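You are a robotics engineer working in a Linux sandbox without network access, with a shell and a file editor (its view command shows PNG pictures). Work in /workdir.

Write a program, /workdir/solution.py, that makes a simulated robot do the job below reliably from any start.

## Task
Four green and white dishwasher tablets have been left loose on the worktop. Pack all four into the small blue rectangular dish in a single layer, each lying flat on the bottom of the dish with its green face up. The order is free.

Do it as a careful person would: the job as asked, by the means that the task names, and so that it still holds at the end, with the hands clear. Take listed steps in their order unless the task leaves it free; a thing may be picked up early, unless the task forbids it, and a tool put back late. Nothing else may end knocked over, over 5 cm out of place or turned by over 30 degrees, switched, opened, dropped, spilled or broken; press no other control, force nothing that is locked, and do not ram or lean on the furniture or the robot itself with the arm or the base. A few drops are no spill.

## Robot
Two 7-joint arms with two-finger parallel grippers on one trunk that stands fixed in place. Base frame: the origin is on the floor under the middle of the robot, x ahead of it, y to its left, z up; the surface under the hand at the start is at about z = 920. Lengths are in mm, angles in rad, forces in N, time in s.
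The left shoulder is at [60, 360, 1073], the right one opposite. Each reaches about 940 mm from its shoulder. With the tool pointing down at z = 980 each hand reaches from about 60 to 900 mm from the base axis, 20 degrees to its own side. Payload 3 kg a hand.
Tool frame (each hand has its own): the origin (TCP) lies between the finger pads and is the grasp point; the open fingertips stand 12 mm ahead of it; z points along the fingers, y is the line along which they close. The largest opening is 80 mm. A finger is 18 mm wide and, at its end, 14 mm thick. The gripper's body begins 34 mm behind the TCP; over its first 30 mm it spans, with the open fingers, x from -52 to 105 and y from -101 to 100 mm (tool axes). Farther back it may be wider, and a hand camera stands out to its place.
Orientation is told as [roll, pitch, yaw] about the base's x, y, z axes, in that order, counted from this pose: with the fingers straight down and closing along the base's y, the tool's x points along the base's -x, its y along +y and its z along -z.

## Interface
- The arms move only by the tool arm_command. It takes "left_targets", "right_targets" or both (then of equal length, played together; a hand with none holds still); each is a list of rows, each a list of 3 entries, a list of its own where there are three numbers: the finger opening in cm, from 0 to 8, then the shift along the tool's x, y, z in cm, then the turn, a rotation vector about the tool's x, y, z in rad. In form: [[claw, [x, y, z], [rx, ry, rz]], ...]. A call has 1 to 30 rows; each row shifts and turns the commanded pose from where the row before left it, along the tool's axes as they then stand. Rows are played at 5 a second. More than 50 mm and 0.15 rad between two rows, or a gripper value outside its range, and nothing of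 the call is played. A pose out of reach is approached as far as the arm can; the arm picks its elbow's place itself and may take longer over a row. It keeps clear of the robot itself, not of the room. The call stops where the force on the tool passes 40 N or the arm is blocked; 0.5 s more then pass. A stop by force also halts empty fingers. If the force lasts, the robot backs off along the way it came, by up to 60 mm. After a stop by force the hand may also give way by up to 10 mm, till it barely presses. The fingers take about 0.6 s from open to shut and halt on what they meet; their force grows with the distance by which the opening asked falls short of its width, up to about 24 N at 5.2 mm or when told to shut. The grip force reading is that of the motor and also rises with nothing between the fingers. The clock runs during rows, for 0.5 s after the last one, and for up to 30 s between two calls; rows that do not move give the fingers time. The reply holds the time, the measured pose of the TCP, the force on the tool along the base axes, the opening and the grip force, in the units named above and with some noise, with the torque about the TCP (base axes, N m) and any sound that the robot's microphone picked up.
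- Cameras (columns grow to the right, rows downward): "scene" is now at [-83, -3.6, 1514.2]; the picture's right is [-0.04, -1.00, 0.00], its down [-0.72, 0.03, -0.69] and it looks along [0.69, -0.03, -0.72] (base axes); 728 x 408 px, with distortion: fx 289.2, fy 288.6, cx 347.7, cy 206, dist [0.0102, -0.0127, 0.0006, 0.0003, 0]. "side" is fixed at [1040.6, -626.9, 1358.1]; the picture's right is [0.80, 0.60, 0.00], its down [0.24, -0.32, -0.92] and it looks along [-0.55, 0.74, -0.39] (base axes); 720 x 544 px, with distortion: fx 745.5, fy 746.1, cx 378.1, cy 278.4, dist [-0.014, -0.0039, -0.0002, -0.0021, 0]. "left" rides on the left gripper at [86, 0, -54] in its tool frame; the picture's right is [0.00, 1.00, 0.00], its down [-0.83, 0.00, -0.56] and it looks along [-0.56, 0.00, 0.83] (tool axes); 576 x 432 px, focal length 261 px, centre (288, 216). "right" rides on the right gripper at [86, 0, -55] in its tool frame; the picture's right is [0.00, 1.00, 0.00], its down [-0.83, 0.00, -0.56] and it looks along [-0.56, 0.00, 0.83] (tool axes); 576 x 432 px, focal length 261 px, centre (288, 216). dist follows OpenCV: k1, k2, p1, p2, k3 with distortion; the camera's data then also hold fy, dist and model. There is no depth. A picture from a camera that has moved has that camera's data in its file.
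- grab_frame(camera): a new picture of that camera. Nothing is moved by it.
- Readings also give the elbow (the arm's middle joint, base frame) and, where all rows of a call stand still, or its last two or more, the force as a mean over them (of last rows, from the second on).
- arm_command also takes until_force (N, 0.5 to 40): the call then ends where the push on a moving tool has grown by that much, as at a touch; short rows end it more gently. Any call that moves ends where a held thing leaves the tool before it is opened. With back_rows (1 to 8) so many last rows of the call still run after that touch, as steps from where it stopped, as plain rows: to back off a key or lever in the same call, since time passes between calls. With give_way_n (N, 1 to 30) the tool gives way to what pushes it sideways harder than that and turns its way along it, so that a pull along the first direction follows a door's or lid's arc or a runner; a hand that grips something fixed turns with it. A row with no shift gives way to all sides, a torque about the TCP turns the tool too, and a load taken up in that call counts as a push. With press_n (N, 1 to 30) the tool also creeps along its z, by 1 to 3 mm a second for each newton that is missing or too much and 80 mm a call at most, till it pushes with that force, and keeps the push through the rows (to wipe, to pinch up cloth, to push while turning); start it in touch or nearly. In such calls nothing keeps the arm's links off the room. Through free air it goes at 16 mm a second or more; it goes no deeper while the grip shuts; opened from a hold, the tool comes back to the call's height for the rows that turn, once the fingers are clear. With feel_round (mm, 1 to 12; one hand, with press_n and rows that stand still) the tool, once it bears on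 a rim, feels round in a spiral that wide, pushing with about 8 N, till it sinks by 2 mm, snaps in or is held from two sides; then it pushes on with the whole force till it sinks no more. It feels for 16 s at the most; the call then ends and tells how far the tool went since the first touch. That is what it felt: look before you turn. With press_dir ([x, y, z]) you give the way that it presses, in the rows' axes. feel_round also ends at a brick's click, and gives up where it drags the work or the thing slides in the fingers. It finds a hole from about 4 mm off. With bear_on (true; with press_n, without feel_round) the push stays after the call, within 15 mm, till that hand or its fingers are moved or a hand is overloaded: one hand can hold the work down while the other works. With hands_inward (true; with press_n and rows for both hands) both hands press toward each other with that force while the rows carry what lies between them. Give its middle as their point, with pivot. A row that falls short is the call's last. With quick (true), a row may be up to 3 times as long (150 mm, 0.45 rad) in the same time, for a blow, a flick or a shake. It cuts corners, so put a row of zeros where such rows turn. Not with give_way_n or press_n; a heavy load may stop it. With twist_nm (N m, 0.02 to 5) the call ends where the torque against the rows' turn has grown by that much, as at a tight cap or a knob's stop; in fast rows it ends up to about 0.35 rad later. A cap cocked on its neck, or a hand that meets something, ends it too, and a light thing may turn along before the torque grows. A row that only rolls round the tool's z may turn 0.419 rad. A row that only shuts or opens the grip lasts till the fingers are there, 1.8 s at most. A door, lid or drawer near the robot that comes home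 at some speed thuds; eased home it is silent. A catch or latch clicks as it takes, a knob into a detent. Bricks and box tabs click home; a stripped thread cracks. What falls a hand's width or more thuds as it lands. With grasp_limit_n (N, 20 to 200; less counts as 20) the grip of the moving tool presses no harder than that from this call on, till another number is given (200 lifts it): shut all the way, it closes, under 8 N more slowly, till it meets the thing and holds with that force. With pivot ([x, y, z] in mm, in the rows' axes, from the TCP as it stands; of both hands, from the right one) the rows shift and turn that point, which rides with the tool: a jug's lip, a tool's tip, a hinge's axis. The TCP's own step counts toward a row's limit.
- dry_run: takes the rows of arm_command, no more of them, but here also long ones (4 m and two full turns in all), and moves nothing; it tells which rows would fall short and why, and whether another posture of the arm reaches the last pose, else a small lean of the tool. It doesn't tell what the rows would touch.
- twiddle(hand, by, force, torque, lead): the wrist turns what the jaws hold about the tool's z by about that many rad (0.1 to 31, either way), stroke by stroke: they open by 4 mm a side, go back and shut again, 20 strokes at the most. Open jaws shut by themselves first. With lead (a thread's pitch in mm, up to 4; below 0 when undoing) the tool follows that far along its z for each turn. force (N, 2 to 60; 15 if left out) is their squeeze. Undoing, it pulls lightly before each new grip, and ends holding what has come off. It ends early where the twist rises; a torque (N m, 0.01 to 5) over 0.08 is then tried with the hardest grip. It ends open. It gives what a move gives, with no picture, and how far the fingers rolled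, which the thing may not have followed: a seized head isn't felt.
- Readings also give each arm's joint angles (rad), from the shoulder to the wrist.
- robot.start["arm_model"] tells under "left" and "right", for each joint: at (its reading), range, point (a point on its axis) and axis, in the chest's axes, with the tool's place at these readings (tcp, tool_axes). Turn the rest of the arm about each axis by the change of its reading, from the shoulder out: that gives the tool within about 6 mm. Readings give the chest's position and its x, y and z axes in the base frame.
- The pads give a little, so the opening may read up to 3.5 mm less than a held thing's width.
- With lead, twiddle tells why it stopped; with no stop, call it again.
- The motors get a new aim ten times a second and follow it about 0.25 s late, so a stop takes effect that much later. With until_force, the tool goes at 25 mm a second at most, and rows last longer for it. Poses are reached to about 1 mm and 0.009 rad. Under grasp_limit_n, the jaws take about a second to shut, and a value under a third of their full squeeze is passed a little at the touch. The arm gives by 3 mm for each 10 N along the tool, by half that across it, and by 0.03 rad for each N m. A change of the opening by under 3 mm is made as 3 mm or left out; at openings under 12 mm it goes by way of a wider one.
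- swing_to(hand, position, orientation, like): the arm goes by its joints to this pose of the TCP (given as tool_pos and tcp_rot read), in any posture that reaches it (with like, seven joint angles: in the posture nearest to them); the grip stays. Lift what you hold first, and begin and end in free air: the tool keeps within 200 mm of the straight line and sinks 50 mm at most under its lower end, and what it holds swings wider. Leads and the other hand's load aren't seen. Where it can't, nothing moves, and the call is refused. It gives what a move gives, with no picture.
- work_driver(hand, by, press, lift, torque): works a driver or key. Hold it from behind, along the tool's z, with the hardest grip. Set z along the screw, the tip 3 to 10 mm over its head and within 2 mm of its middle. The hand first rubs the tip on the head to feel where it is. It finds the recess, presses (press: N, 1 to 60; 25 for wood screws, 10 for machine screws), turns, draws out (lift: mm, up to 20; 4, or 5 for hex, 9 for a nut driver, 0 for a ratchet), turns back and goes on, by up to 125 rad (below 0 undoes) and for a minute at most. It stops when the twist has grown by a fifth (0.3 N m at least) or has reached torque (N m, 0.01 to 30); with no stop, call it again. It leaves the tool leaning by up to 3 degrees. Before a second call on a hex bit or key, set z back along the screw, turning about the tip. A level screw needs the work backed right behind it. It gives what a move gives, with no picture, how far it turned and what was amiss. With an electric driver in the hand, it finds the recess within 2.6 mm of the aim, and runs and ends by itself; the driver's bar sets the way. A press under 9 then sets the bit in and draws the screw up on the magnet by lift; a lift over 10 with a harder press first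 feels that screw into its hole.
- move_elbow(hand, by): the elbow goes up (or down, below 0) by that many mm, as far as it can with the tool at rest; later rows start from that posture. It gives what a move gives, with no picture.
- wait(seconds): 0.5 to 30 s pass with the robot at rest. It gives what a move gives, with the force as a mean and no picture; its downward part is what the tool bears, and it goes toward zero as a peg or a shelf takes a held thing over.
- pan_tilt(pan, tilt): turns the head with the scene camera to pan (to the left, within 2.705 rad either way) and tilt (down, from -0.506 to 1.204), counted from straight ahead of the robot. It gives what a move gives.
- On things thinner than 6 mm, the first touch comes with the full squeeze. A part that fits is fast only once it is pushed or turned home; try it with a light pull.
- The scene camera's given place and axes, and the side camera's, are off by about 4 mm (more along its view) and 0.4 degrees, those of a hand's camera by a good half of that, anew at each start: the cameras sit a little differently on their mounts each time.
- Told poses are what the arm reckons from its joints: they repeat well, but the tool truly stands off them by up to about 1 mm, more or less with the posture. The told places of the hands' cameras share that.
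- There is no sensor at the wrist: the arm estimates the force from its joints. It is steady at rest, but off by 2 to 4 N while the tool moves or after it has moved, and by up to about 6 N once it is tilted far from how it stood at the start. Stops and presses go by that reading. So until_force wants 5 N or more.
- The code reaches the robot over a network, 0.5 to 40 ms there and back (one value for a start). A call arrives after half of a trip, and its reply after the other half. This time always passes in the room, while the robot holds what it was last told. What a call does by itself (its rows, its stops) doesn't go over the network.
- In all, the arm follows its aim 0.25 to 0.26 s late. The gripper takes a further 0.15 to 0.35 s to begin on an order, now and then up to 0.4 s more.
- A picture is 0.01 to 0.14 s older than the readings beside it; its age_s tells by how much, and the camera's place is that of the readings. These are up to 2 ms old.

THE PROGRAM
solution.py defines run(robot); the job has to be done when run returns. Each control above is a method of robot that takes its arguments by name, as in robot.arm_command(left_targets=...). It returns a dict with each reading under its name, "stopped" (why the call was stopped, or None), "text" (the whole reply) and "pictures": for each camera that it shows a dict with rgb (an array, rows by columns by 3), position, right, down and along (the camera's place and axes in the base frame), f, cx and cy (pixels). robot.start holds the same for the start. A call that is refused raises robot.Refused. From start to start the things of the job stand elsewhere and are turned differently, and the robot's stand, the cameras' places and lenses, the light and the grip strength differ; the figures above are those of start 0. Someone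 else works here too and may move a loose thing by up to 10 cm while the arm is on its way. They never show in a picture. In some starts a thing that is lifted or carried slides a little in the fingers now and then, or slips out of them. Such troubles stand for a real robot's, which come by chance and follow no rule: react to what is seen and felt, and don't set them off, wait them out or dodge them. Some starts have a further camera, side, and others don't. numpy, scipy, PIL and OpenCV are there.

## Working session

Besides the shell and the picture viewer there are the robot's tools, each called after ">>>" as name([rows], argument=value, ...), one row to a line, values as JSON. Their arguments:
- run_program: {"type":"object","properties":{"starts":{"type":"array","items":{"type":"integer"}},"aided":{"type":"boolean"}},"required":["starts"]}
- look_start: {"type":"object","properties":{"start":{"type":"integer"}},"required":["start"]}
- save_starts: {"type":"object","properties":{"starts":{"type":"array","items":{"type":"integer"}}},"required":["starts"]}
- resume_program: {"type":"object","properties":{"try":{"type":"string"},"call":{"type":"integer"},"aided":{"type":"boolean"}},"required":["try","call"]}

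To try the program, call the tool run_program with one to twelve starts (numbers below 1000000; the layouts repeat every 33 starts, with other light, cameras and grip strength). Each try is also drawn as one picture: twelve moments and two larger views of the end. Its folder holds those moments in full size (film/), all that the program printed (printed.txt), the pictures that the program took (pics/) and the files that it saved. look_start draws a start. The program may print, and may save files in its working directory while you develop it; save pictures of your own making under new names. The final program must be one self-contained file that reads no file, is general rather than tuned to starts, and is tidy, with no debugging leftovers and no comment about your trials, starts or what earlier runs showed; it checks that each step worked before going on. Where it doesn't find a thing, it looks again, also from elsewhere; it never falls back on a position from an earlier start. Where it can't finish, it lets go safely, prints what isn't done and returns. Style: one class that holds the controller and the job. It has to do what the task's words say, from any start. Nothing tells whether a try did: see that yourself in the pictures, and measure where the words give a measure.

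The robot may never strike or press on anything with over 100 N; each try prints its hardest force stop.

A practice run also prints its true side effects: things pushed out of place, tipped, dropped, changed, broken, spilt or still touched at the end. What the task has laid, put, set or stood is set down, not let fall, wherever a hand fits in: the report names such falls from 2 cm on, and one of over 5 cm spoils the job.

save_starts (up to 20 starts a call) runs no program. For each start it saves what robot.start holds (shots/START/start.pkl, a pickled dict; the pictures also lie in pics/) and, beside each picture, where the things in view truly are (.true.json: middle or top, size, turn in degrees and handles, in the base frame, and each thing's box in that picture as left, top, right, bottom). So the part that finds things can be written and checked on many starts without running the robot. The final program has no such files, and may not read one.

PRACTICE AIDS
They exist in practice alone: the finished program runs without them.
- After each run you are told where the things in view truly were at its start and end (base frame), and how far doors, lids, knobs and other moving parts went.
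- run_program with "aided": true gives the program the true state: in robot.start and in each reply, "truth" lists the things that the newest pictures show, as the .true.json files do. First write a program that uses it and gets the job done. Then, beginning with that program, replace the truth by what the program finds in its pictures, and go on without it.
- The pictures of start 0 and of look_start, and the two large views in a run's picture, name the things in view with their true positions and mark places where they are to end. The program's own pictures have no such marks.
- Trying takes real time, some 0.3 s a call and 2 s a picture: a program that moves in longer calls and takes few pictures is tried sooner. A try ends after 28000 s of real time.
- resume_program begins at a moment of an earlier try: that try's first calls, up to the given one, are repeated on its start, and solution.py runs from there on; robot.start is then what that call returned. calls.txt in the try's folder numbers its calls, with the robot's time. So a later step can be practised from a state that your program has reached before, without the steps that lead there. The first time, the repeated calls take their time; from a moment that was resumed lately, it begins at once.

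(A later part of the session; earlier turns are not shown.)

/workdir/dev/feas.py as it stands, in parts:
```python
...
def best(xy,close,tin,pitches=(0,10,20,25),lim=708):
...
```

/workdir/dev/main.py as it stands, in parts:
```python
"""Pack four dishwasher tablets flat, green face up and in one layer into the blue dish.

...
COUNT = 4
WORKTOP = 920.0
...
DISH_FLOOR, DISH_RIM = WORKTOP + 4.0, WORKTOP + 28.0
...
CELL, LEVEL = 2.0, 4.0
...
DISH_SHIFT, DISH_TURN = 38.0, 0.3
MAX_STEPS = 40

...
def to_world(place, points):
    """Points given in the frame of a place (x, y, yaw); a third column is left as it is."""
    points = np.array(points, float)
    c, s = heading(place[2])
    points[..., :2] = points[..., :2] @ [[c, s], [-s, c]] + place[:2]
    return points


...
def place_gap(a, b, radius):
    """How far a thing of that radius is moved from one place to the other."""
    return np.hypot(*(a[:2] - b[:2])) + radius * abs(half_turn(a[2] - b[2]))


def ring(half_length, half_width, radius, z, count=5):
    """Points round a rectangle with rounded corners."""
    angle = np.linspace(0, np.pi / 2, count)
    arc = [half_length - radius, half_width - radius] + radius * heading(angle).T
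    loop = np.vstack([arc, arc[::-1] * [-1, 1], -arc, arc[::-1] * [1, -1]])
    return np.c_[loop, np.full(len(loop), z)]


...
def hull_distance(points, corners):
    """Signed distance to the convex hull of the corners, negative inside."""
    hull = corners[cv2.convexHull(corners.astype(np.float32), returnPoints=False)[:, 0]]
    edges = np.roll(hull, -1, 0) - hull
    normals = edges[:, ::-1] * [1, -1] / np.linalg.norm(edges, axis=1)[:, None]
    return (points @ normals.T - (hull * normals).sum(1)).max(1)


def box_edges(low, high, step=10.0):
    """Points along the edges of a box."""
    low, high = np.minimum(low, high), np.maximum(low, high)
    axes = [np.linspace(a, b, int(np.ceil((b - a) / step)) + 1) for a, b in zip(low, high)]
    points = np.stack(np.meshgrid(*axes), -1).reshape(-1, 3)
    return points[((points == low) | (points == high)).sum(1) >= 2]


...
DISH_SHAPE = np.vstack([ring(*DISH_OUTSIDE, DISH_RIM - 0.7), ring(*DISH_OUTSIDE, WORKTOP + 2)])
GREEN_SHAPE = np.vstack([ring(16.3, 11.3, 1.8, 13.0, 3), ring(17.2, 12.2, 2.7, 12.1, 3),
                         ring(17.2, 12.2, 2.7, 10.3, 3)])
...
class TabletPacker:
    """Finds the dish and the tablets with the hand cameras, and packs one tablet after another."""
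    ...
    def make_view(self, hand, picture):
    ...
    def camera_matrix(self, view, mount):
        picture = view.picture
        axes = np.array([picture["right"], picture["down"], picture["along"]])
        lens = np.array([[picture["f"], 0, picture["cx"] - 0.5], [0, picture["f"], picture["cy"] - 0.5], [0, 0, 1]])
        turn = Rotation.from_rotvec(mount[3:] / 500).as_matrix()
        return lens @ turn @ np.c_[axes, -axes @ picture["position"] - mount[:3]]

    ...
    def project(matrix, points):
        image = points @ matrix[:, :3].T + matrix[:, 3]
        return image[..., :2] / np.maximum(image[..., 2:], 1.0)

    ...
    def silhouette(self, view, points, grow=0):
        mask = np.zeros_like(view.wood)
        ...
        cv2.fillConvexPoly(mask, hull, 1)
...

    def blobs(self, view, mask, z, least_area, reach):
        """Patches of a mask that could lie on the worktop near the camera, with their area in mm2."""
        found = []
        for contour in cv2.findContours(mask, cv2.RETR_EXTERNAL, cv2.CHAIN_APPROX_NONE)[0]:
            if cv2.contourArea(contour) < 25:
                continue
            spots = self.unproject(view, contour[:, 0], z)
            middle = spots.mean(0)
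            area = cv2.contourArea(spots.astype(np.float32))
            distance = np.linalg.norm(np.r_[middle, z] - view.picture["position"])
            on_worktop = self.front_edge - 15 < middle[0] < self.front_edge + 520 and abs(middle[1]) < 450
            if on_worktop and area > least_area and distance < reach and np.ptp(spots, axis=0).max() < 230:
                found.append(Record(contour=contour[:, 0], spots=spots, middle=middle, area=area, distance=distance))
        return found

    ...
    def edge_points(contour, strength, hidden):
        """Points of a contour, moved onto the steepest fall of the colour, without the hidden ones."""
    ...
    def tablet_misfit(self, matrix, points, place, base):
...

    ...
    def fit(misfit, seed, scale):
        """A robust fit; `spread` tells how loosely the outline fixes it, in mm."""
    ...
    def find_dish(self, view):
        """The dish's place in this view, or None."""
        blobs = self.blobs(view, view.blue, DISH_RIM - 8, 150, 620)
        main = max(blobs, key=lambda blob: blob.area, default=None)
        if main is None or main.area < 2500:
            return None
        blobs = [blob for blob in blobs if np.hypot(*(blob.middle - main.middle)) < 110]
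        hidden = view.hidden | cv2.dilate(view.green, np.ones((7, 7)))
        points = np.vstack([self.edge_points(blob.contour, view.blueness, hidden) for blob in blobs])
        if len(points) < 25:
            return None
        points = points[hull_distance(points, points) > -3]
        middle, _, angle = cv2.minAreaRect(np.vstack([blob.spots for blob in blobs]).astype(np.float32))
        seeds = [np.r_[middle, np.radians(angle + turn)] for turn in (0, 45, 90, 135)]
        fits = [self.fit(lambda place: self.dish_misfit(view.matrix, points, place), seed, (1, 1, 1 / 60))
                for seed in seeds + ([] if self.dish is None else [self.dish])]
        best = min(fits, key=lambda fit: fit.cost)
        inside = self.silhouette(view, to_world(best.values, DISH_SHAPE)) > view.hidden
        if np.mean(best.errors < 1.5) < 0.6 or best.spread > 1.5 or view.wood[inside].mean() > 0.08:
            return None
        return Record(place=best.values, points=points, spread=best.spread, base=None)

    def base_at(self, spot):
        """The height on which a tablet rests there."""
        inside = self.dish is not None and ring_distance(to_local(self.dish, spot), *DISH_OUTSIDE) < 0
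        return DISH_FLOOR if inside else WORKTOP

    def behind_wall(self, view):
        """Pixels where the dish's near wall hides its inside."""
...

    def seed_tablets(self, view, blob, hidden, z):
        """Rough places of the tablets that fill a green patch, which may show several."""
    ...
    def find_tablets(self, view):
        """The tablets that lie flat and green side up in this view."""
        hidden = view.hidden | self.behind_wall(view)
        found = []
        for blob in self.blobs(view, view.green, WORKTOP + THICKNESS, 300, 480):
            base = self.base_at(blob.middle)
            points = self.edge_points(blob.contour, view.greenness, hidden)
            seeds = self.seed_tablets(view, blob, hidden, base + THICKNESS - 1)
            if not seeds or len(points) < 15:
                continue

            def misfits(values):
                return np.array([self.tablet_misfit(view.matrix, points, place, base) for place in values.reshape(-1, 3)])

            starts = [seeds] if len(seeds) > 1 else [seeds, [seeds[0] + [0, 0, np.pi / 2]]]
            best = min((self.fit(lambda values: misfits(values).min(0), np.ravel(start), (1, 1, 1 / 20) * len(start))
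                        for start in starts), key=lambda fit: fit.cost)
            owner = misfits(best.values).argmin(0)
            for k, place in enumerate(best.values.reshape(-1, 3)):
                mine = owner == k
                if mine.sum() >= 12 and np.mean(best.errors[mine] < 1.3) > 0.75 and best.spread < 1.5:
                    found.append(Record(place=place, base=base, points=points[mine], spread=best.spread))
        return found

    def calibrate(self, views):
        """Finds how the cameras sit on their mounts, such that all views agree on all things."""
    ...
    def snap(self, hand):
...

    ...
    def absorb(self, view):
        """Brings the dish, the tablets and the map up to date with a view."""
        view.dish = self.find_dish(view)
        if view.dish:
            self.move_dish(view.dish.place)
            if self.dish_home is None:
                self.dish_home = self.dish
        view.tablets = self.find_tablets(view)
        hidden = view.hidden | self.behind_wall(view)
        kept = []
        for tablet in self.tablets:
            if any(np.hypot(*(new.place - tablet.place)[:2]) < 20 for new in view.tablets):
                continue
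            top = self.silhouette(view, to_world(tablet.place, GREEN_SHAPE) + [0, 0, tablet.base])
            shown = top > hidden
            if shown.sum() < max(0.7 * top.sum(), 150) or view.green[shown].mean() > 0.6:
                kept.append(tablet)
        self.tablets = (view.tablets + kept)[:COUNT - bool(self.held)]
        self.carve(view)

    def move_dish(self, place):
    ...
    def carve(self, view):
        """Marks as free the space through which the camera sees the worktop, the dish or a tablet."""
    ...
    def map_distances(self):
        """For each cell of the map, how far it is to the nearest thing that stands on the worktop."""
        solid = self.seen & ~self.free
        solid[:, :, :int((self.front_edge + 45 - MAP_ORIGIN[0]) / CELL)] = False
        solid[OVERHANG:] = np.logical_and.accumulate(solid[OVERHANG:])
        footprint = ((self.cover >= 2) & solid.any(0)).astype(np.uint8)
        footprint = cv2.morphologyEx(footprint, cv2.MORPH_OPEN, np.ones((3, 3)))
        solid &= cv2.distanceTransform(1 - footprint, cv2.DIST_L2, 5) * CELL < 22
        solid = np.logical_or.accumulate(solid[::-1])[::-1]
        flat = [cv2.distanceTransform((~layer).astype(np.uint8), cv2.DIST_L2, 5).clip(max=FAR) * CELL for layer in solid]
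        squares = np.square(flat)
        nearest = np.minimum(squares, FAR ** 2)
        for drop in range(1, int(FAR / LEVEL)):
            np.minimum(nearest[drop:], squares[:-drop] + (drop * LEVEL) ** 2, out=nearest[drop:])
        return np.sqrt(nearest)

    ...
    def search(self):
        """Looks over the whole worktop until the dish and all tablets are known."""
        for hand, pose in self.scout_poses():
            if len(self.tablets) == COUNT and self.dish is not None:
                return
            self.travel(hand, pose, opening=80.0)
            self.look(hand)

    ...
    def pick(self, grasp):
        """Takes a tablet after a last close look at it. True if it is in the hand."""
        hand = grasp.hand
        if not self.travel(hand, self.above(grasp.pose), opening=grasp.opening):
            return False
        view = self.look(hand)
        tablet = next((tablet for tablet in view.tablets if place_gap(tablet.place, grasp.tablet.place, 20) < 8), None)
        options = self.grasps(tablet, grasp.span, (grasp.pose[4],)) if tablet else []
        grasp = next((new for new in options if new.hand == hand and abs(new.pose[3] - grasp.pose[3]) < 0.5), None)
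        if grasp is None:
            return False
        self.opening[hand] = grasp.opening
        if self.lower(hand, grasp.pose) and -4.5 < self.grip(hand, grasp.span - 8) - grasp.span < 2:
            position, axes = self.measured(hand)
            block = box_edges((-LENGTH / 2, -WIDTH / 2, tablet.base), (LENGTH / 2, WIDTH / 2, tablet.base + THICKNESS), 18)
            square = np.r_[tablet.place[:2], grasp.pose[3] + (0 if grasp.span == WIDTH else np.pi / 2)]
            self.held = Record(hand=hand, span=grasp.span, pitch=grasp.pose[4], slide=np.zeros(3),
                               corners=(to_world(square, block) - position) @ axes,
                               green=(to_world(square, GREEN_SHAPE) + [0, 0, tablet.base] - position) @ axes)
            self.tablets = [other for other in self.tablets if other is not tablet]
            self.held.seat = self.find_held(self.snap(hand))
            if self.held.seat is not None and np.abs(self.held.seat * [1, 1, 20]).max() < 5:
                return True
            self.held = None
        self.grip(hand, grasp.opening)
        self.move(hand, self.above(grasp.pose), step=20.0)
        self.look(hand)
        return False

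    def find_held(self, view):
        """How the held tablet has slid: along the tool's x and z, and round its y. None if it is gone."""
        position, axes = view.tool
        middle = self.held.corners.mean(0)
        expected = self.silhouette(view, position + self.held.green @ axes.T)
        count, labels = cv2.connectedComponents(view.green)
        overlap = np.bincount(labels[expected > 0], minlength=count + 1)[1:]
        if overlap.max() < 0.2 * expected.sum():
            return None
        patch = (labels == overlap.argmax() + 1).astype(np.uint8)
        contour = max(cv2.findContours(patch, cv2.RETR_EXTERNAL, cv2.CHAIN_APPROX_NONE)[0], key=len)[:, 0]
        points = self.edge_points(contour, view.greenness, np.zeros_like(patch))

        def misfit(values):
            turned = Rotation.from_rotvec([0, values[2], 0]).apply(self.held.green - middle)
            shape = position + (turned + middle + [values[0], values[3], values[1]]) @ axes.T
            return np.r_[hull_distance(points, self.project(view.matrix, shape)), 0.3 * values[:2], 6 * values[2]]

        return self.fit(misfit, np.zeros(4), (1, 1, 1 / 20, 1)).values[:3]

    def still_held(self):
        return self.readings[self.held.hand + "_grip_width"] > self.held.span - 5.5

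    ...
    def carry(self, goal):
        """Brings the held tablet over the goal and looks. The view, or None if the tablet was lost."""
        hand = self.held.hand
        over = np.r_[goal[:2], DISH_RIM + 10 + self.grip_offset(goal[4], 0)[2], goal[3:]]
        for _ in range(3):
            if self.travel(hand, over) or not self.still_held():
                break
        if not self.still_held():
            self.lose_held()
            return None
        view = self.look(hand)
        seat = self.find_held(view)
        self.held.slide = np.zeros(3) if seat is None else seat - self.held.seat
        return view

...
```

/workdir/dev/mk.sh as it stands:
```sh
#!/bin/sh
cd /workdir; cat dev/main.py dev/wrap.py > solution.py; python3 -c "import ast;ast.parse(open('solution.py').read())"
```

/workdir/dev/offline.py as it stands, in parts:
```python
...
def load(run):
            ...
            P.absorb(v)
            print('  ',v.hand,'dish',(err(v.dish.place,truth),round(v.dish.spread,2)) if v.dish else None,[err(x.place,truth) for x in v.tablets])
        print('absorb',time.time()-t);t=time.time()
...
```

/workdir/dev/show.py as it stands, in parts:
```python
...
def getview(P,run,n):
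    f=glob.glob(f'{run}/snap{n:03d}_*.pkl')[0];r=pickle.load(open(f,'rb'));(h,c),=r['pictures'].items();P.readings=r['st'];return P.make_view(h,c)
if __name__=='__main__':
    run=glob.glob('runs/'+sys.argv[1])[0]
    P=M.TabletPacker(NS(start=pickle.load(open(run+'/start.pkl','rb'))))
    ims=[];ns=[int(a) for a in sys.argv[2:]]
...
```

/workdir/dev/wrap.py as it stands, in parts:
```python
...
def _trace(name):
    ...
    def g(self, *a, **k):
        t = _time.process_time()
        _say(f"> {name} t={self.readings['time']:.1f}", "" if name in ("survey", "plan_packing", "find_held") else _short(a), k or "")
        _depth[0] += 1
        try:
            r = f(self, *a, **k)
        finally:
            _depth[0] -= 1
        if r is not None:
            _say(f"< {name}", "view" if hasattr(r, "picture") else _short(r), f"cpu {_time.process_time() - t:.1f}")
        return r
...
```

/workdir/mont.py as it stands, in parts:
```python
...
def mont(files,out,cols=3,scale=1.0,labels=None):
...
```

View /tmp/a.png

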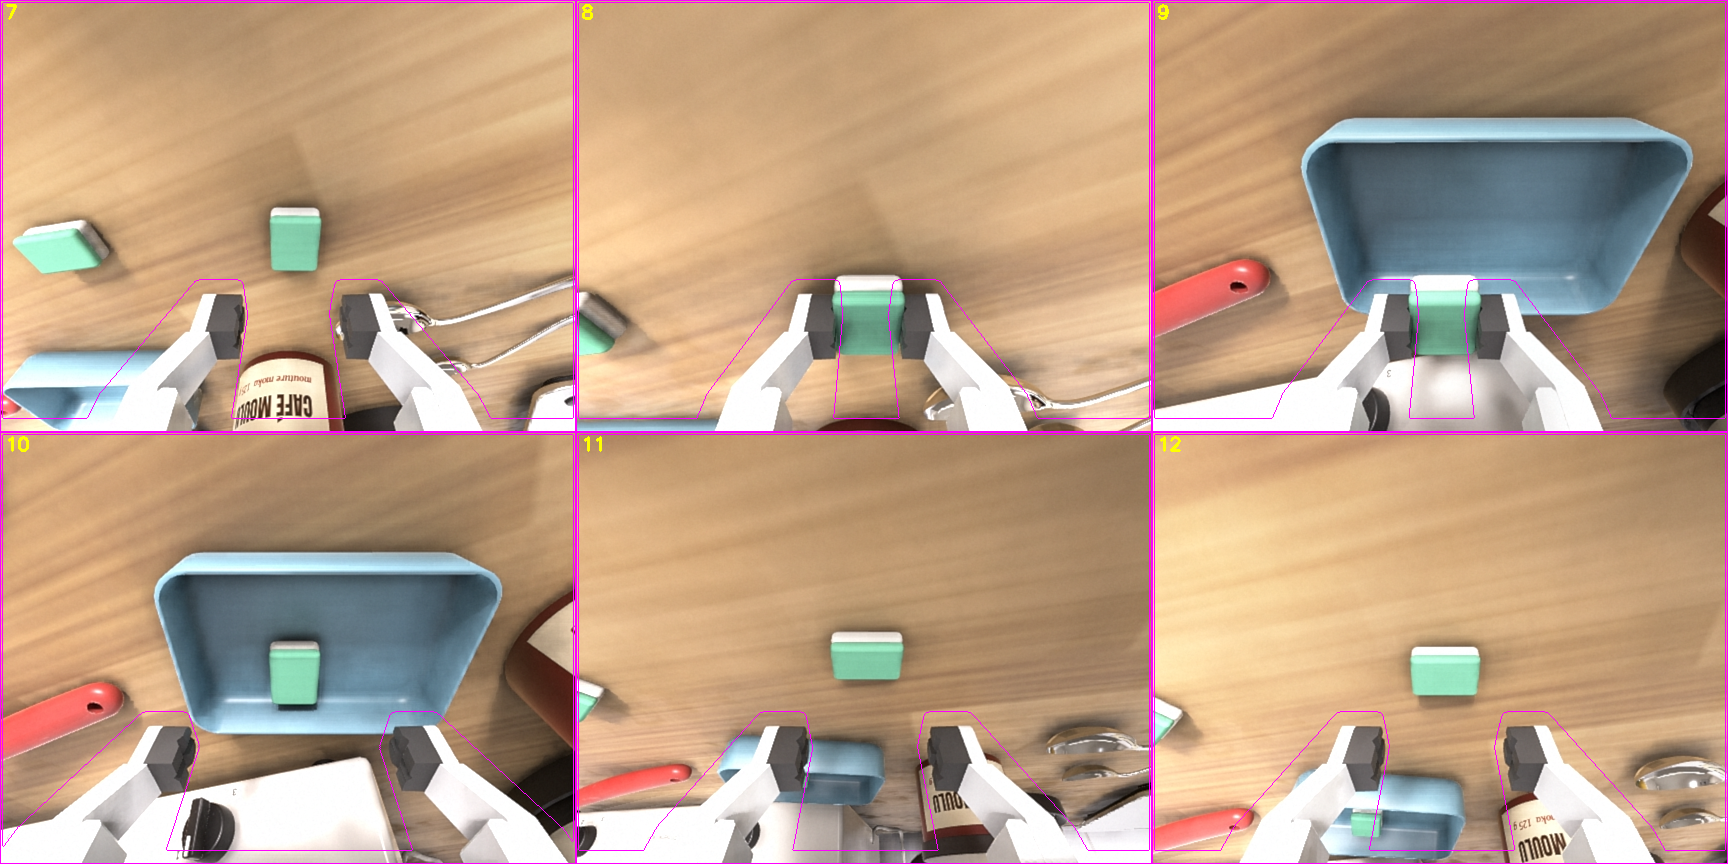

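```bash
cd /workdir; cat > dev/tabfit.py <<'EOF'
import sys;sys.path.insert(0,'.');sys.path.insert(0,'dev')
from show import *
run=glob.glob('runs/'+sys.argv[1])[0]
P=M.TabletPacker(NS(start=pickle.load(open(run+'/start.pkl','rb'))))
P.calibrate([P.make_view(h,P.readings['pictures'][h]) for h in M.SIDE]+[getview(P,run,n) for n in range(1,7)]);print(P.mount)
ims=[]
for n in map(int,sys.argv[2:]):
    v=getview(P,run,n)
    hidden=v.hidden|P.behind_wall(v)
    for blob in P.blobs(v,v.green,933,300,480):
        base=P.base_at(blob.middle)
        pts=P.edge_points(blob.contour,v.greenness,hidden);seeds=P.seed_tablets(v,blob,hidden,base+12)
        if not seeds: print(n,'no seeds',blob.area);continue
        f=P.fit(lambda q:P.tablet_misfit(v.matrix,pts,q,base),seeds[0],(1,1,.05))
        e=P.tablet_misfit(v.matrix,pts,f.values,base)
        print(n,f.values,round(blob.distance),len(pts),np.percentile(e,[5,25,50,75,95]),np.mean(abs(e)<1.3),f.spread)
        c=pts.mean(0).astype(int);o=np.clip(c-50,0,[476,332]);S=5
        im=cv2.resize(v.picture['rgb'][o[1]:o[1]+100,o[0]:o[0]+100,::-1],None,fx=S,fy=S,interpolation=cv2.INTER_CUBIC)
        for p in pts: cv2.circle(im,tuple(np.rint((p-o+.5)*S).astype(int)),2,(0,0,255),-1)
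        h=cv2.convexHull(np.rint((P.project(v.matrix,M.to_world(f.values,M.GREEN_SHAPE)+[0,0,base])-o+.5)*S).astype(np.int32));cv2.polylines(im,[h],True,(255,0,0))
        ims.append(im)
mont(ims,'/tmp/a.png',3,1.0)
EOF
python3 dev/tabfit.py 006_start1 7 10 11 12 13
```

```text
{'left': array([-2. , -2.2, -2.4, -0.3,  0.7, -0.5]), 'right': array([ 1.3,  1. , -2.2,  1.2,  1.8, -0.3])}
7 [564.7 151.    1.4] 182 83 [-5.4 -0.8  0.5  1.1  2.9] 0.5421686746987951 0.35582468799980055
7 [605.9 268.4   2.7] 131 96 [0.3 0.4 0.5 0.8 1.3] 0.8854166666666666 0.2133441466612883
10 [711.3  51.6   2.8] 136 98 [0.1 0.2 0.3 0.5 1.5] 0.8163265306122449 0.17327454547798884
11 [562.9 149.1   1.4] 125 100 [-0.1  0.1  0.4  1.4  1.6] 0.7 0.23107217308827963Traceback (most recent call last):
  File "/workdir/dev/tabfit.py", line 16, in <module>
    print(n,f.values,round(blob.distance),len(pts),np.percentile(e,[5,25,50,75,95]),np.mean(abs(e)<1.3),f.spread)
                                                   ~~~~~~~~~~~~~^^^^^^^^^^^^^^^^^^^
    return _quantile_unchecked(
        a, q, axis, out, overwrite_input, method, keepdims, weights)
    return _ureduce(a,
                    func=_quantile_ureduce_func,
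    ...<5 lines>...
                    overwrite_input=overwrite_input,
                    method=method)
    r = func(a, **kwargs)
    result = _quantile(arr,
                       quantiles=q,
    ...<2 lines>...
                       out=out,
                       weights=wgt)
    slices_having_nans = np.isnan(arr[-1, ...])
                                  ~~~^^^^^^^^^
IndexError: index -1 is out of bounds for axis 0 with size 0
```

View /tmp/a.png

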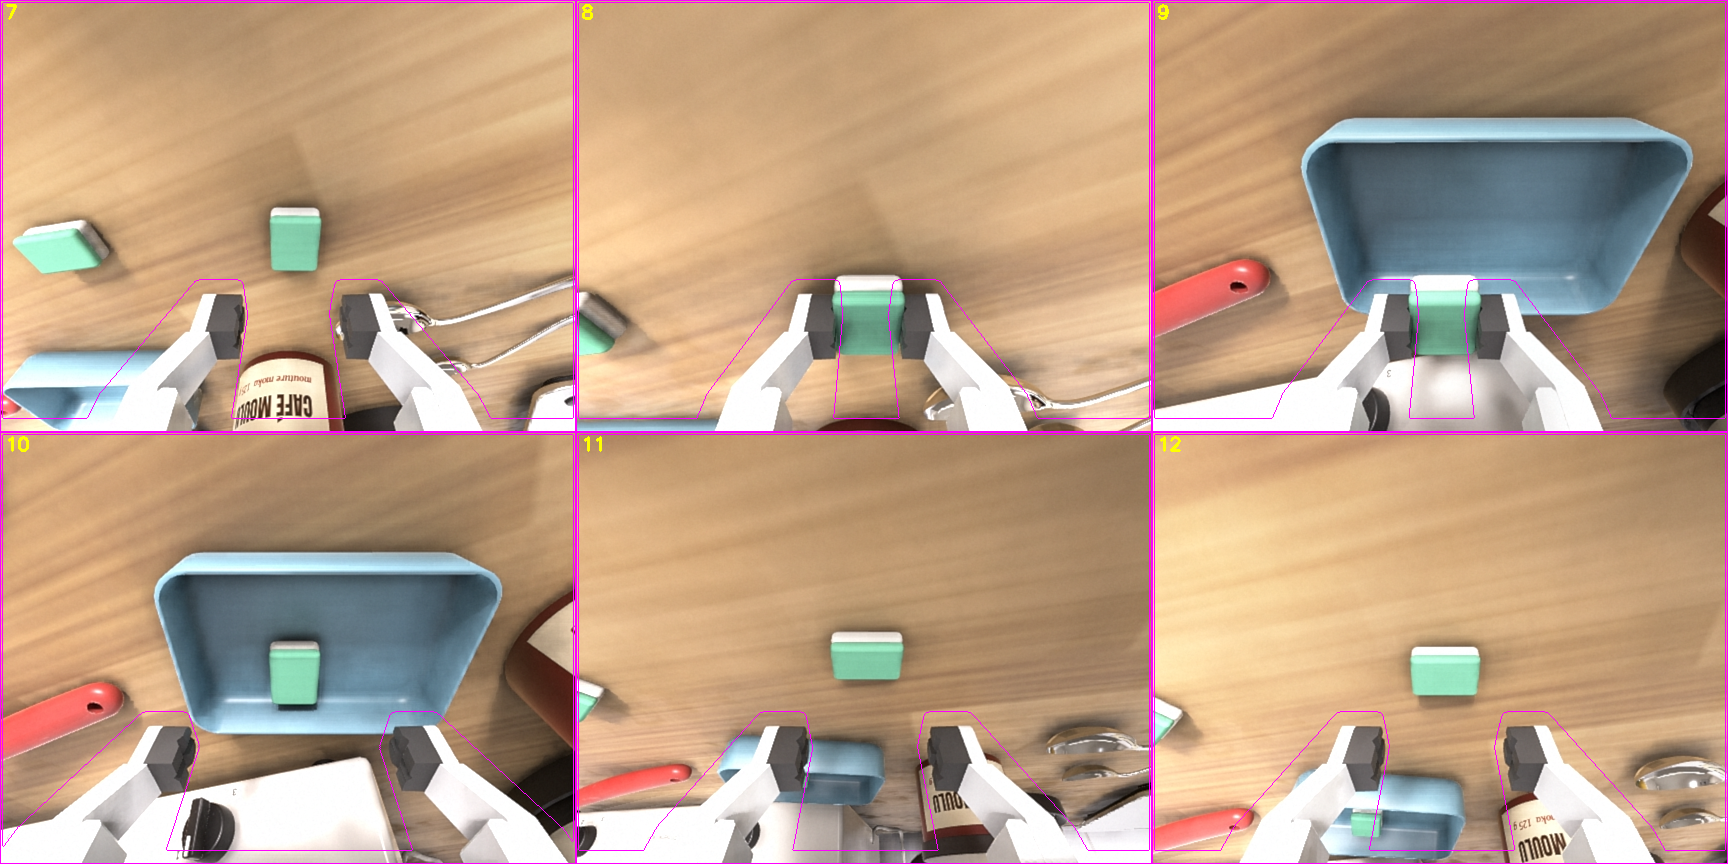

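```bash
cd /workdir; cat > dev/shape2.py <<'EOF'
import sys;sys.path.insert(0,'.');sys.path.insert(0,'dev')
from show import *
from scipy.optimize import least_squares
np.set_printoptions(precision=2,suppress=True,linewidth=200)
run=glob.glob('runs/'+sys.argv[1])[0]
P=M.TabletPacker(NS(start=pickle.load(open(run+'/start.pkl','rb'))))
P.calibrate([P.make_view(h,P.readings['pictures'][h]) for h in M.SIDE]+[getview(P,run,n) for n in range(1,7)]);print(P.mount)
obs=[]
for n in range(1,int(sys.argv[2])):
    v=getview(P,run,n)
    if v.opening<36 or v.hand!='left': continue
    T=[t for t in v.picture['truth'] if t['name']=='dishwasher tablet']
    hidden=v.hidden|P.behind_wall(v)
    for blob in P.blobs(v,v.green,933,600,300):
        t=min(T,key=lambda t:np.hypot(*(blob.middle-t['centre'][:2])))
        if np.hypot(*(blob.middle-t['centre'][:2]))>5 or blob.area>1200: continue
        pts=P.edge_points(blob.contour,v.greenness,hidden)
        if len(pts)<60: continue
        obs.append((n,v,pts,np.r_[t['centre'][:2],np.radians(t['yaw'])],920. if t['centre'][2]<929 else 924.,blob.distance))
print(len(obs))
def shape(q): return np.vstack([M.ring(17.5-q[0],12.5-q[0],q[1],13.0,3),M.ring(17.5-q[2],12.5-q[2],q[3],q[4],3),M.ring(17.5-q[2],12.5-q[2],q[3],q[5],3)])
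def res(x,cat=True):
    S=shape(x[:6]);out=[]
    for k,(n,v,pts,pl,base,d) in enumerate(obs):
        out.append(M.hull_distance(pts,P.project(P.camera_matrix(v,x[6:12]),M.to_world(pl+x[12+3*k:][:3]*[1,1,.03],S)+[0,0,base])))
    return np.concatenate(out+[2*x[12:],x[6:12]*.8]) if cat else out
x0=np.r_[1.2,1.8,.3,2.7,12.1,10.3,P.mount['left'],np.zeros(3*len(obs))]
r=least_squares(res,x0,loss='soft_l1',f_scale=.7,max_nfev=20);print(r.x[:12])
ims=[]
for k,(o,e) in enumerate(zip(obs,res(r.x,False))):
    print(o[0],round(o[5]),r.x[12+3*k:][:3],np.percentile(e,[5,25,50,75,95]))
    n,v,pts,pl,base,d=o
    c=pts.mean(0).astype(int);o=np.clip(c-50,0,[476,332]);S=4
    im=cv2.resize(v.picture['rgb'][o[1]:o[1]+100,o[0]:o[0]+100,::-1],None,fx=S,fy=S,interpolation=cv2.INTER_CUBIC)
    for p in pts: cv2.circle(im,tuple(np.rint((p-o+.5)*S).astype(int)),2,(0,0,255),-1)
    h=cv2.convexHull(np.rint((P.project(P.camera_matrix(v,r.x[6:12]),M.to_world(pl+r.x[12+3*k:][:3]*[1,1,.03],shape(r.x[:6]))+[0,0,base])-o+.5)*S).astype(np.int32));cv2.polylines(im,[h],True,(255,0,0))
    ims.append(im)
mont(ims[6:18],'/tmp/a.png',4,1.0)
EOF
python3 dev/shape2.py 006_start1 24
```

```text
{'left': array([-1.96, -2.17, -2.43, -0.3 ,  0.67, -0.48]), 'right': array([ 1.25,  1.01, -2.18,  1.21,  1.79, -0.33])}
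14
[ 2.31  1.03  0.22  2.3  11.1   8.34 -1.29 -1.88 -0.74 -2.16  0.84 -1.08]
4 270 [ 0.09  0.2  -0.12] [-0.32 -0.1   0.    0.21  0.45]
4 209 [0.05 0.32 0.07] [-0.35 -0.26  0.2   0.4   0.69]
4 241 [ 0.05 -0.06  0.29] [-0.22 -0.1  -0.04  0.02  0.18]
5 258 [-0.16 -0.56  0.13] [-0.31 -0.19 -0.06  0.02  0.11]
7 131 [ 0.05  0.58 -0.3 ] [-0.09  0.05  0.1   0.15  0.25]
10 136 [ 0.49  0.8  -0.04] [-0.32 -0.12 -0.01  0.11  0.29]
11 125 [-0.33 -0.58  0.12] [-0.4  -0.19  0.    0.09  0.16]
12 131 [-0.16 -0.04  0.06] [-0.16 -0.03  0.13  0.2   0.3 ]
13 194 [ 0.11 -0.02  0.09] [-0.36 -0.17 -0.03  0.05  0.15]
13 147 [-0.09  1.01  0.1 ] [-0.41 -0.28 -0.16 -0.    0.3 ]
15 131 [0.2  0.16 0.08] [-0.13 -0.05  0.01  0.07  0.23]
18 133 [-0.09 -0.31  0.08] [-0.2  -0.06  0.02  0.08  0.17]
19 296 [-0.41 -0.36  0.15] [-0.56 -0.37 -0.24 -0.08  0.01]
22 131 [-0.16 -0.24  0.07] [-0.16  0.    0.09  0.17  0.3 ]
```

View /tmp/a.png

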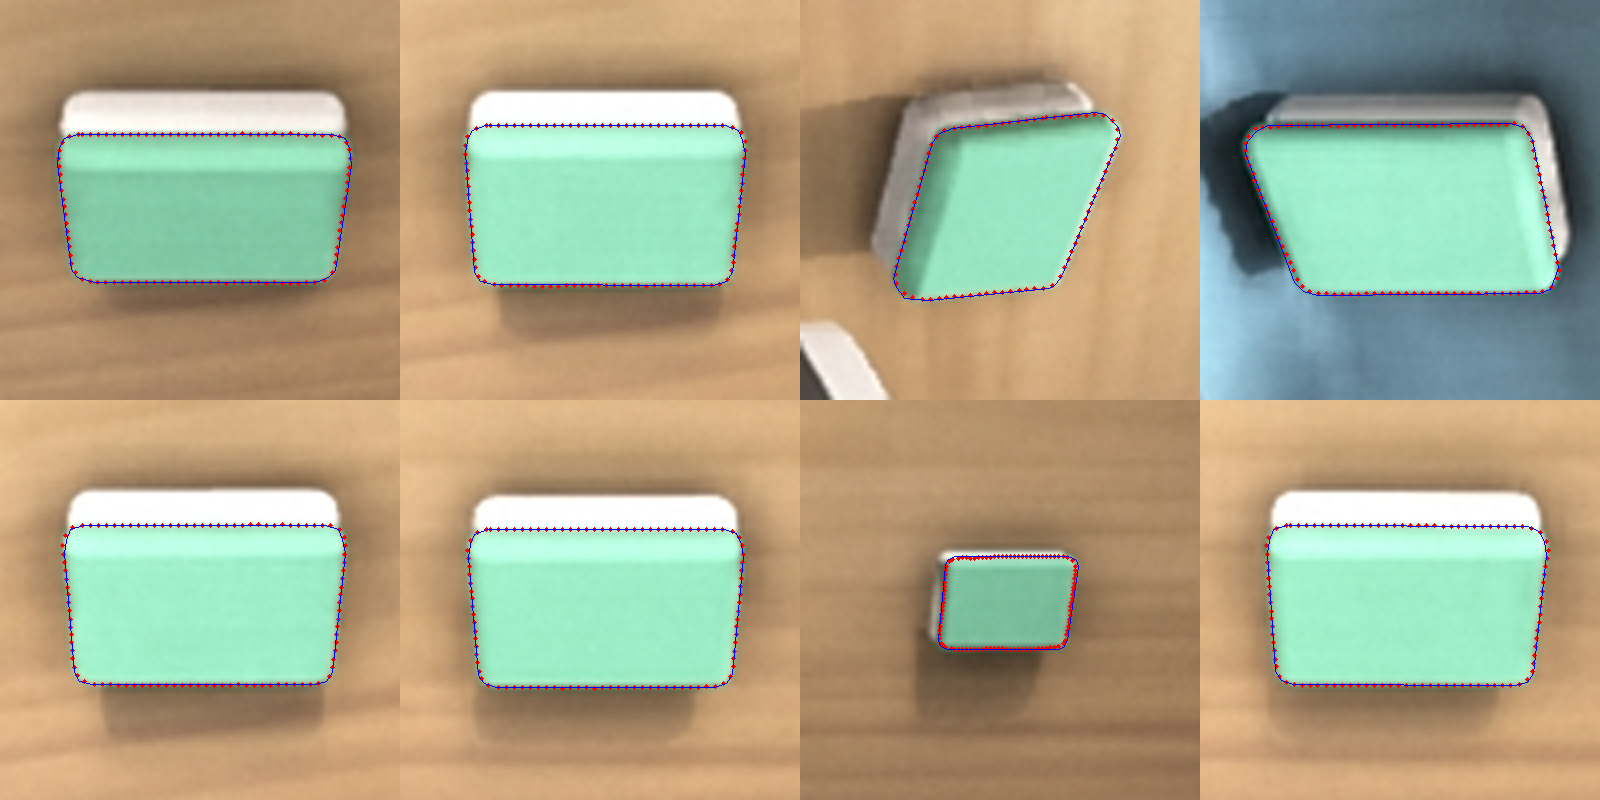

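```bash
cd /workdir; grep -n "t=177\|t=178\|t=176\|t=179" runs/006_start1/log.txt | head -3; awk '/set_down t=172.4/{f=1} f{print; n++} n>48{exit}' runs/006_start1/log.txt | cut -c1-230
```

```text
462:     #129 arm_command r n=9 t=176.1 p=[561.  135.5 940.6] r=[-0.    0.43 -2.62] F=[-3.6 -0.1 -2.3] w=24.5 e=1243  
463:     #130 arm_command r n=1 t=177.3 p=[559.8 135.2 940.2] r=[ 0.01  0.42 -2.61] F=[-2.2  0.7 -1.4] w=29.5 e=1243  
464:     #131 arm_command r n=4 t=178.7 p=[560.6 135.7 985.1] r=[ 0.01  0.42 -2.61] F=[-3.7 -1.6 -1.5] w=29.5 e=1258  
   > set_down t=172.4 [[560. 135.], 920.00, 3.67] 
     #128 arm_command r n=2 t=173.7 p=[561.  135.2 975.9] r=[-0.01  0.42 -2.62] F=[-2.6  0.8 -1.9] w=24.5 e=1254  
     #129 arm_command r n=9 t=176.1 p=[561.  135.5 940.6] r=[-0.    0.43 -2.62] F=[-3.6 -0.1 -2.3] w=24.5 e=1243  
     #130 arm_command r n=1 t=177.3 p=[559.8 135.2 940.2] r=[ 0.01  0.42 -2.61] F=[-2.2  0.7 -1.4] w=29.5 e=1243  
     #131 arm_command r n=4 t=178.7 p=[560.6 135.7 985.1] r=[ 0.01  0.42 -2.61] F=[-3.7 -1.6 -1.5] w=29.5 e=1258  
     #132 arm_command r n=1 t=180.3 p=[560.6 135.7 985.4] r=[-0.    0.42 -2.62] F=[-2.7 -1.3 -0.2] w=80.0 e=1258  
     view 50 right dish ('[701.75  63.68  -5.1 ]', 'err[ 0.7 -4.3 -2.1]') [('[560.7  134.73   0.53]', 920.0, 'err[-0.3 -2.3  0.1]'), ('[680.85  62.51   1.23]', 924.0, 'err[ 0.8 -4.5 -0.8]')] known 2 2  
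   < set_down True cpu 0.2
 > search t=180.3 [] 
 > plan_packing t=180.3  
 < plan_packing {cost=0.24, margin=4.98, slots=[[ 32.    -2.     1.05  25.     5.84   0.07]  [-44.     0.     1.57  35.     4.98   0.16]]} cpu 0.3
 > plan_transfer t=180.3 [[32.   -2.    1.05 25.    5.84  0.07]] 
 < plan_transfer [{hand=left, pose=[558.24 133.3  937.13  -2.62  -0.42], span=25.00, opening=39.00, cost=0.03}, [713.37  90.83 941.13  -2.48  -0.42]] cpu 0.0
 > pick t=180.3 [{hand=left, pose=[558.24 133.3  937.13  -2.62  -0.42], span=25.00, opening=39.00, cost=0.03}] 
   > travel t=180.3 [left, [558.24 133.3  982.13  -2.62  -0.42]] {'opening': np.float64(39.0)}
     #134 arm_command r n=30 t=187.4 p=[ 399.  -400.4 1119.6] r=[-0. -0. -0.] F=[-1.4 -0.2 -1.9] w=80.0 e=1299  
     #135 arm_command l n=22 t=192.4 p=[558.  133.3 982.4] r=[ 0.    0.41 -2.61] F=[-0.3 -0.6 -0.2] w=39.0 e=1385  
   < travel True cpu 0.0
   view 51 left dish ('[701.59  67.34  -5.09]', 'err[ 0.6 -0.7 -1.6]') [('[561.1  137.75   0.53]', 920.0, 'err[0.1 0.7 0.1]'), ('[680.41  66.69   1.23]', 924.0, 'err[ 0.4 -0.3 -0.3]')] known 2 2  
   #137 arm_command l n=2 t=193.8 p=[558.6 136.3 982.2] r=[ 0.    0.41 -2.61] F=[ 0.3 -2.   0.1] w=39.0 e=1385  
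   #138 arm_command l n=10 t=196.3 p=[559.3 136.8 936.8] r=[ 0.    0.41 -2.61] F=[-0.5 -0.7  1.2] w=39.0 e=1375  
   #139 arm_command l n=1 t=197.6 p=[559.2 136.8 936.7] r=[ 0.    0.42 -2.61] F=[-0.8 -1.9  0.9] w=24.5 e=1375  
   > find_held t=197.6  
   < find_held [ 0.14 -0.13 -0.05] cpu 0.0
 < pick True cpu 0.5
 > carry t=197.6 [[712.97  94.59 941.13  -2.47  -0.42]] 
   > travel t=197.6 [left, [712.97  94.59 975.13  -2.47  -0.42]] 
     #141 arm_command l n=11 t=200.4 p=[712.7  94.9 974.8] r=[-0.    0.42 -2.48] F=[-1.  -2.3  0.3] w=24.5 e=1313  
   < travel True cpu 0.0
   view 53 left dish ('[700.78  68.18   1.22]', 'err[-0.2  0.2 -0.2]') [] known 1 2  
   > find_held t=200.4  
   < find_held [ 3.63 -7.31 -0.5 ] cpu 0.0
 < carry view cpu 0.2
 > put_aside t=200.4 [] 
   > carry t=200.4 [[557.53 133.57 937.13  -2.62  -0.42]] 
     > travel t=200.4 [left, [557.53 133.57 975.13  -2.62  -0.42]] 
       #143 arm_command l n=8 t=202.8 p=[557.8 133.3 975.2] r=[ 0.    0.42 -2.62] F=[-0.7 -1.2  0.1] w=24.5 e=1384  
     < travel True cpu 0.0
     view 54 left dish ('[701.68  67.14  -5.09]', 'err[ 0.7 -0.9 -1.5]') [('[565.99 -37.3    2.08]', 920.0, 'err[-0.   0.7  0.3]'), ('[680.39  66.79   1.25]', 924.0, 'err[ 0.4 -0.2  0.6]')] known 1 2  
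     > find_held t=202.8  
     < find_held [-0.47  0.26 -0.06] cpu 0.0
   < carry view cpu 0.3
   > set_down t=202.8 [[560. 135.], 920.00, -2.62] 
     #145 arm_command l n=2 t=204.2 p=[558.8 134.4 974.9] r=[ 0.    0.42 -2.62] F=[-0.7 -1.6  0.1] w=24.5 e=1384  
     #146 arm_command l n=9 t=206.6 p=[558.6 134.2 938.2] r=[ 0.    0.42 -2.62] F=[ 0.3 -1.7 -0.8] w=24.5 e=1376  
     #147 arm_command l n=1 t=207.5 p=[558.6 134.2 938.2] r=[ 0.    0.42 -2.62] F=[ 0.3 -1.7 -0.7] w=29.5 e=1376  
     #148 arm_command l n=4 t=208.8 p=[558.1 134.4 983.1] r=[ 0.    0.42 -2.62] F=[ 0.2 -1.9 -1. ] w=29.5 e=1385  
     #149 arm_command l n=1 t=210.2 p=[558.3 133.9 983. ] r=[-0.01  0.42 -2.62] F=[-0.3 -1.6 -1.4] w=80.0 e=1385  
     view 55 left dish ('[701.31  67.67  -5.09]', 'err[ 0.3 -0.3 -1.4]') [('[560.97 135.27   0.53]', 920.0, 'err[-0.   0.3 -0.5]'), ('[680.04  67.09   1.23]', 924.0, 'err[ 0.   0.1 -0.3]')] known 2 2  
```

```bash
cd /workdir; python3 - <<'EOF'
s=open('dev/main.py').read()
def rep(a,b):
    global s
    assert s.count(a)==1,(s.count(a),a)
    s=s.replace(a,b)
def between(a,b,new):
    global s
    i=s.index(a);j=s.index(b,i);s=s[:i]+new+s[j:]
between("GREEN_SHAPE = ","BODY = ","""GREEN_SHAPE = np.vstack([ring(15.2, 10.2, 1.0, 13.0, 3), ring(17.3, 12.3, 2.3, 11.1, 3),
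                         ring(17.3, 12.3, 2.3, 8.3, 3)])
""")
rep("cv2.DIST_L2, 5) * CELL < 22","cv2.DIST_L2, 5) < 22 / CELL")
rep('''    def blobs(self, view''','''    def shown(self, view, points, hidden):
        """The share of these points that the view shows."""
        pixels = np.clip(np.rint(self.project(view.matrix, points)), 0, np.array(hidden.shape[::-1]) - 1).astype(int)
        return np.mean(hidden[pixels[:, 1], pixels[:, 0]] == 0)

    def blobs(self, view''')
between("        inside = self.silhouette(view, to_world(best.values, DISH_SHAPE)) > view.hidden","    def base_at(",'''        inside = self.silhouette(view, to_world(best.values, DISH_SHAPE)) > view.hidden
        if np.mean(best.errors < 1.5) < 0.6 or best.spread > 1.5 or view.wood[inside].mean() > 0.08:
            return None
        rim = to_world(best.values, box_edges((-63, -43, DISH_RIM), (63, 43, DISH_RIM + 1)))
        sight = view.picture["position"] - rim.mean(0)
        clear = self.shown(view, rim, view.hidden) > 0.7 and sight[2] > 0.6 * np.linalg.norm(sight)
        confirmed = (self.dish is not None and np.hypot(*sight[:2]) < 150
                     and place_gap(best.values, self.dish, 60) < 7)
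        return Record(place=best.values, points=points, base=None) if clear or confirmed else None

''')
rep('''                if mine.sum() >= 12 and np.mean(best.errors[mine] < 1.3) > 0.75 and best.spread < 1.5:
                    found.append(Record(place=place, base=base, points=points[mine], spread=best.spread))
''','''                whole = self.shown(view, to_world(place, GREEN_SHAPE) + [0, 0, base], hidden) > 0.7
                if whole and mine.sum() >= 12 and np.mean(best.errors[mine] < 1.3) > 0.75 and best.spread < 1.5:
                    found.append(Record(place=place, base=base, points=points[mine]))
''')
rep('''        view.tablets = self.find_tablets(view)
        hidden = view.hidden | self.behind_wall(view)
        kept = []
        for tablet in self.tablets:
            if any(np.hypot(*(new.place - tablet.place)[:2]) < 20 for new in view.tablets):
                continue
            top = self.silhouette(view, to_world(tablet.place, GREEN_SHAPE) + [0, 0, tablet.base])
            shown = top > hidden
            if shown.sum() < max(0.7 * top.sum(), 150) or view.green[shown].mean() > 0.6:
                kept.append(tablet)
        self.tablets = (view.tablets + kept)[:COUNT - bool(self.held)]
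        self.carve(view)
''','''        view.tablets = [tablet for tablet in self.find_tablets(view) if view.dish or tablet.base == WORKTOP]
        self.tablets = view.tablets + [tablet for tablet in self.tablets if self.may_remain(tablet, view)]
        self.carve(view)

    def may_remain(self, tablet, view):
        """Whether a tablet that was known before is neither measured anew nor seen to be gone."""
        if any(np.hypot(*(new.place - tablet.place)[:2]) < 20 for new in view.tablets):
            return False
        if tablet.base == DISH_FLOOR and not view.dish:
            return True
        top = self.green_top(view, tablet)
        shown = top > (view.hidden | self.behind_wall(view))
        return shown.sum() < max(0.7 * top.sum(), 150) or view.green[shown].mean() > 0.6

    def green_top(self, view, tablet, grow=0):
        return self.silhouette(view, to_world(tablet.place, GREEN_SHAPE) + [0, 0, tablet.base], grow)
''')
rep("if len(self.tablets) == COUNT and","if len(self.tablets) >= COUNT and")
between("    def find_held(","    def still_held(",'''    def find_held(self, view, seat):
        """Where the held tablet sits: along the tool's x and z, and round its y. None if it is gone."""
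        position, axes = view.tool
        middle = self.held.corners.mean(0)
        expected = self.silhouette(view, position + self.held.green @ axes.T)
        count, labels = cv2.connectedComponents(view.green)
        overlap = np.bincount(labels[expected > 0], minlength=count + 1)[1:]
        if overlap.max() < 0.2 * expected.sum():
            return None
        patch = (labels == overlap.argmax() + 1).astype(np.uint8)
        behind = np.zeros_like(patch)
        for tablet in self.tablets:
            top = self.green_top(view, tablet, 5)
            if (top & patch > expected).sum() > 60:
                behind |= top
        contour = max(cv2.findContours(patch, cv2.RETR_EXTERNAL, cv2.CHAIN_APPROX_NONE)[0], key=len)[:, 0]
        points = self.edge_points(contour, view.greenness, behind)

        def misfit(values):
            turned = Rotation.from_rotvec([0, values[2], 0]).apply(self.held.green - middle)
            shape = position + (turned + middle + [values[0], values[3], values[1]]) @ axes.T
            return np.r_[hull_distance(points, self.project(view.matrix, shape)), (values[:3] - seat) * [0.5, 0.5, 10]]

        return self.fit(misfit, np.r_[seat, 0], (1, 1, 1 / 20, 1)).values[:3]

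''')
rep("self.find_held(self.snap(hand))","self.find_held(self.snap(hand), np.zeros(3))")
rep("seat = self.find_held(view)","seat = self.find_held(view, self.held.seat)")
rep("MAX_STEPS = 40","MAX_STEPS = 16")
open('dev/main.py','w').write(s)
w=open('dev/wrap.py').read()
w=w.replace('''        t = _time.process_time()
''','''        t = _time.process_time()
        if name == "plan_packing" and k:
            return f(self, *a, **k)
''')
open('dev/wrap.py','w').write(w)
EOF
sed -i 's/(err(v.dish.place,truth),round(v.dish.spread,2))/err(v.dish.place,truth)/' dev/offline.py; python3 dev/offline.py runs/004_start{0,13} | cut -c1-200; dev/mk.sh
```

```text
runs/004_start0 edge 460.0 mount {'left': array([-0.7, -1.9,  1.7, -0.4,  0.6, -3.2]), 'right': array([ 0.7, -1. , -6. , -0.5,  4.2,  0.3])} 2.3
   left dish None [array([-1.4, -1.7, -0.5]), array([-0.2, -1.3, -0.8]), array([ 0.5, -1. ,  0. ])]
   right dish None [array([-0.6, -1.4, -0.2]), array([-0.5, -1.6,  0.2]), array([-1.1, -1.2, -0.1])]
   right dish None [array([-0.2, -1.2,  0.2])]
   left dish [ 0.1 -1.7 -0.1] [array([-0.9, -1.3, -1.2]), array([-0.1, -0.8, -1.2])]
   left dish [-0.6 -2.3 -0. ] [array([-1.8, -0.5,  0.8]), array([-0.8, -1.7, -0.3]), array([-0.1, -0.9, -0.3]), array([ 1.6, -0.9,  0.3])]
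   left dish [-0.1 -1.  -0.2] [array([ 0.3, -0.5, -0.5]), array([-1.2, -1.2, -0.4])]
   left dish [-0.5 -1.3 -0. ] [array([ 1.2, -0.4,  0.4]), array([ 0. , -0.7, -0.8]), array([-0.7, -1.1, -0.6])]
   left dish None []
   right dish [-1.2 -0.9 -0.1] [array([-1.4, -0.4, -0.3]), array([-0.9,  0.1, -0.3]), array([-0.1, -0.4,  0.3])]
   right dish [-0.5 -0.6 -0.1] [array([0.2, 0.7, 0. ]), array([ 0. ,  0.9, -0.8]), array([-1. , -0.2, -0.2])]
   right dish [-0.4  0.4  0. ] [array([-1.1,  0.9, -0.1])]
absorb 1.849344253540039
dist 0.20930910110473633
plan -7.2726984 11.278036 0.3231840133666992
shift (array([-37. ,  -8.6,   0.3]), np.float32(4.5), np.float32(0.43011767), 'right', array([819.9, -30.5, 950.1,   0. ,   0.4]), 0) 1.4358999729156494
runs/004_start13 edge 420.0 mount {'left': array([ 0.2,  0.4, -2.3, -0.8,  1.4,  0.3]), 'right': array([ 0.1,  3.5, -0.1,  0.3,  1.2, -0.9])} 2.1
   left dish None [array([-0.2,  0.3, -0.6]), array([-0.1,  0.6,  0.5])]
   right dish None [array([0.3, 1.2, 0.5]), array([ 0.3,  1.1, -0.5])]
   right dish None [array([-0.4,  0.7,  0.6]), array([0.8, 1.5, 0.7])]
   left dish [ 0.2  0.7 -0.3] [array([ 0.4,  0.4, -0.5])]
   left dish [ 0.1  0.6 -0.4] [array([-0.6,  0. , -0.8]), array([-0.3,  0.1, -0.5])]
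   left dish [ 0.8  0.4 -0.2] [array([-0.1,  0.5,  0.5]), array([ 0.4,  0.3, -1.1])]
   left dish [ 0.3  0.3 -0.2] [array([0.4, 0.3, 0. ]), array([ 0.3,  0.1, -0.6])]
   left dish None [array([-0.1,  0.5, -0.2])]
   right dish [ 0.2  0.1 -0.2] [array([0.6, 0.5, 0.4]), array([ 0.7,  0.5, -0.1]), array([ 0.4,  0.4, -0.4])]
   right dish [ 0.7  0.3 -0.4] [array([0.4, 1.4, 0.2]), array([0.5, 0.6, 0.1]), array([ 0.4,  0.3, -0.7])]
   right dish [ 1.5  0.5 -0.1] [array([ 0.5,  0.1, -1. ]), array([0.6, 0.5, 0. ])]
absorb 1.7059671878814697
dist 0.13020586967468262
plan 1.5 1.3898053 0.652458906173706
shift (array([-38.7,  -6.4,   0.3]), np.float32(6.0), np.float32(0.13065971), 'left', array([733.7,   7.4, 947.5,  -0.3,   0. ]), 0) 4.065077066421509
```

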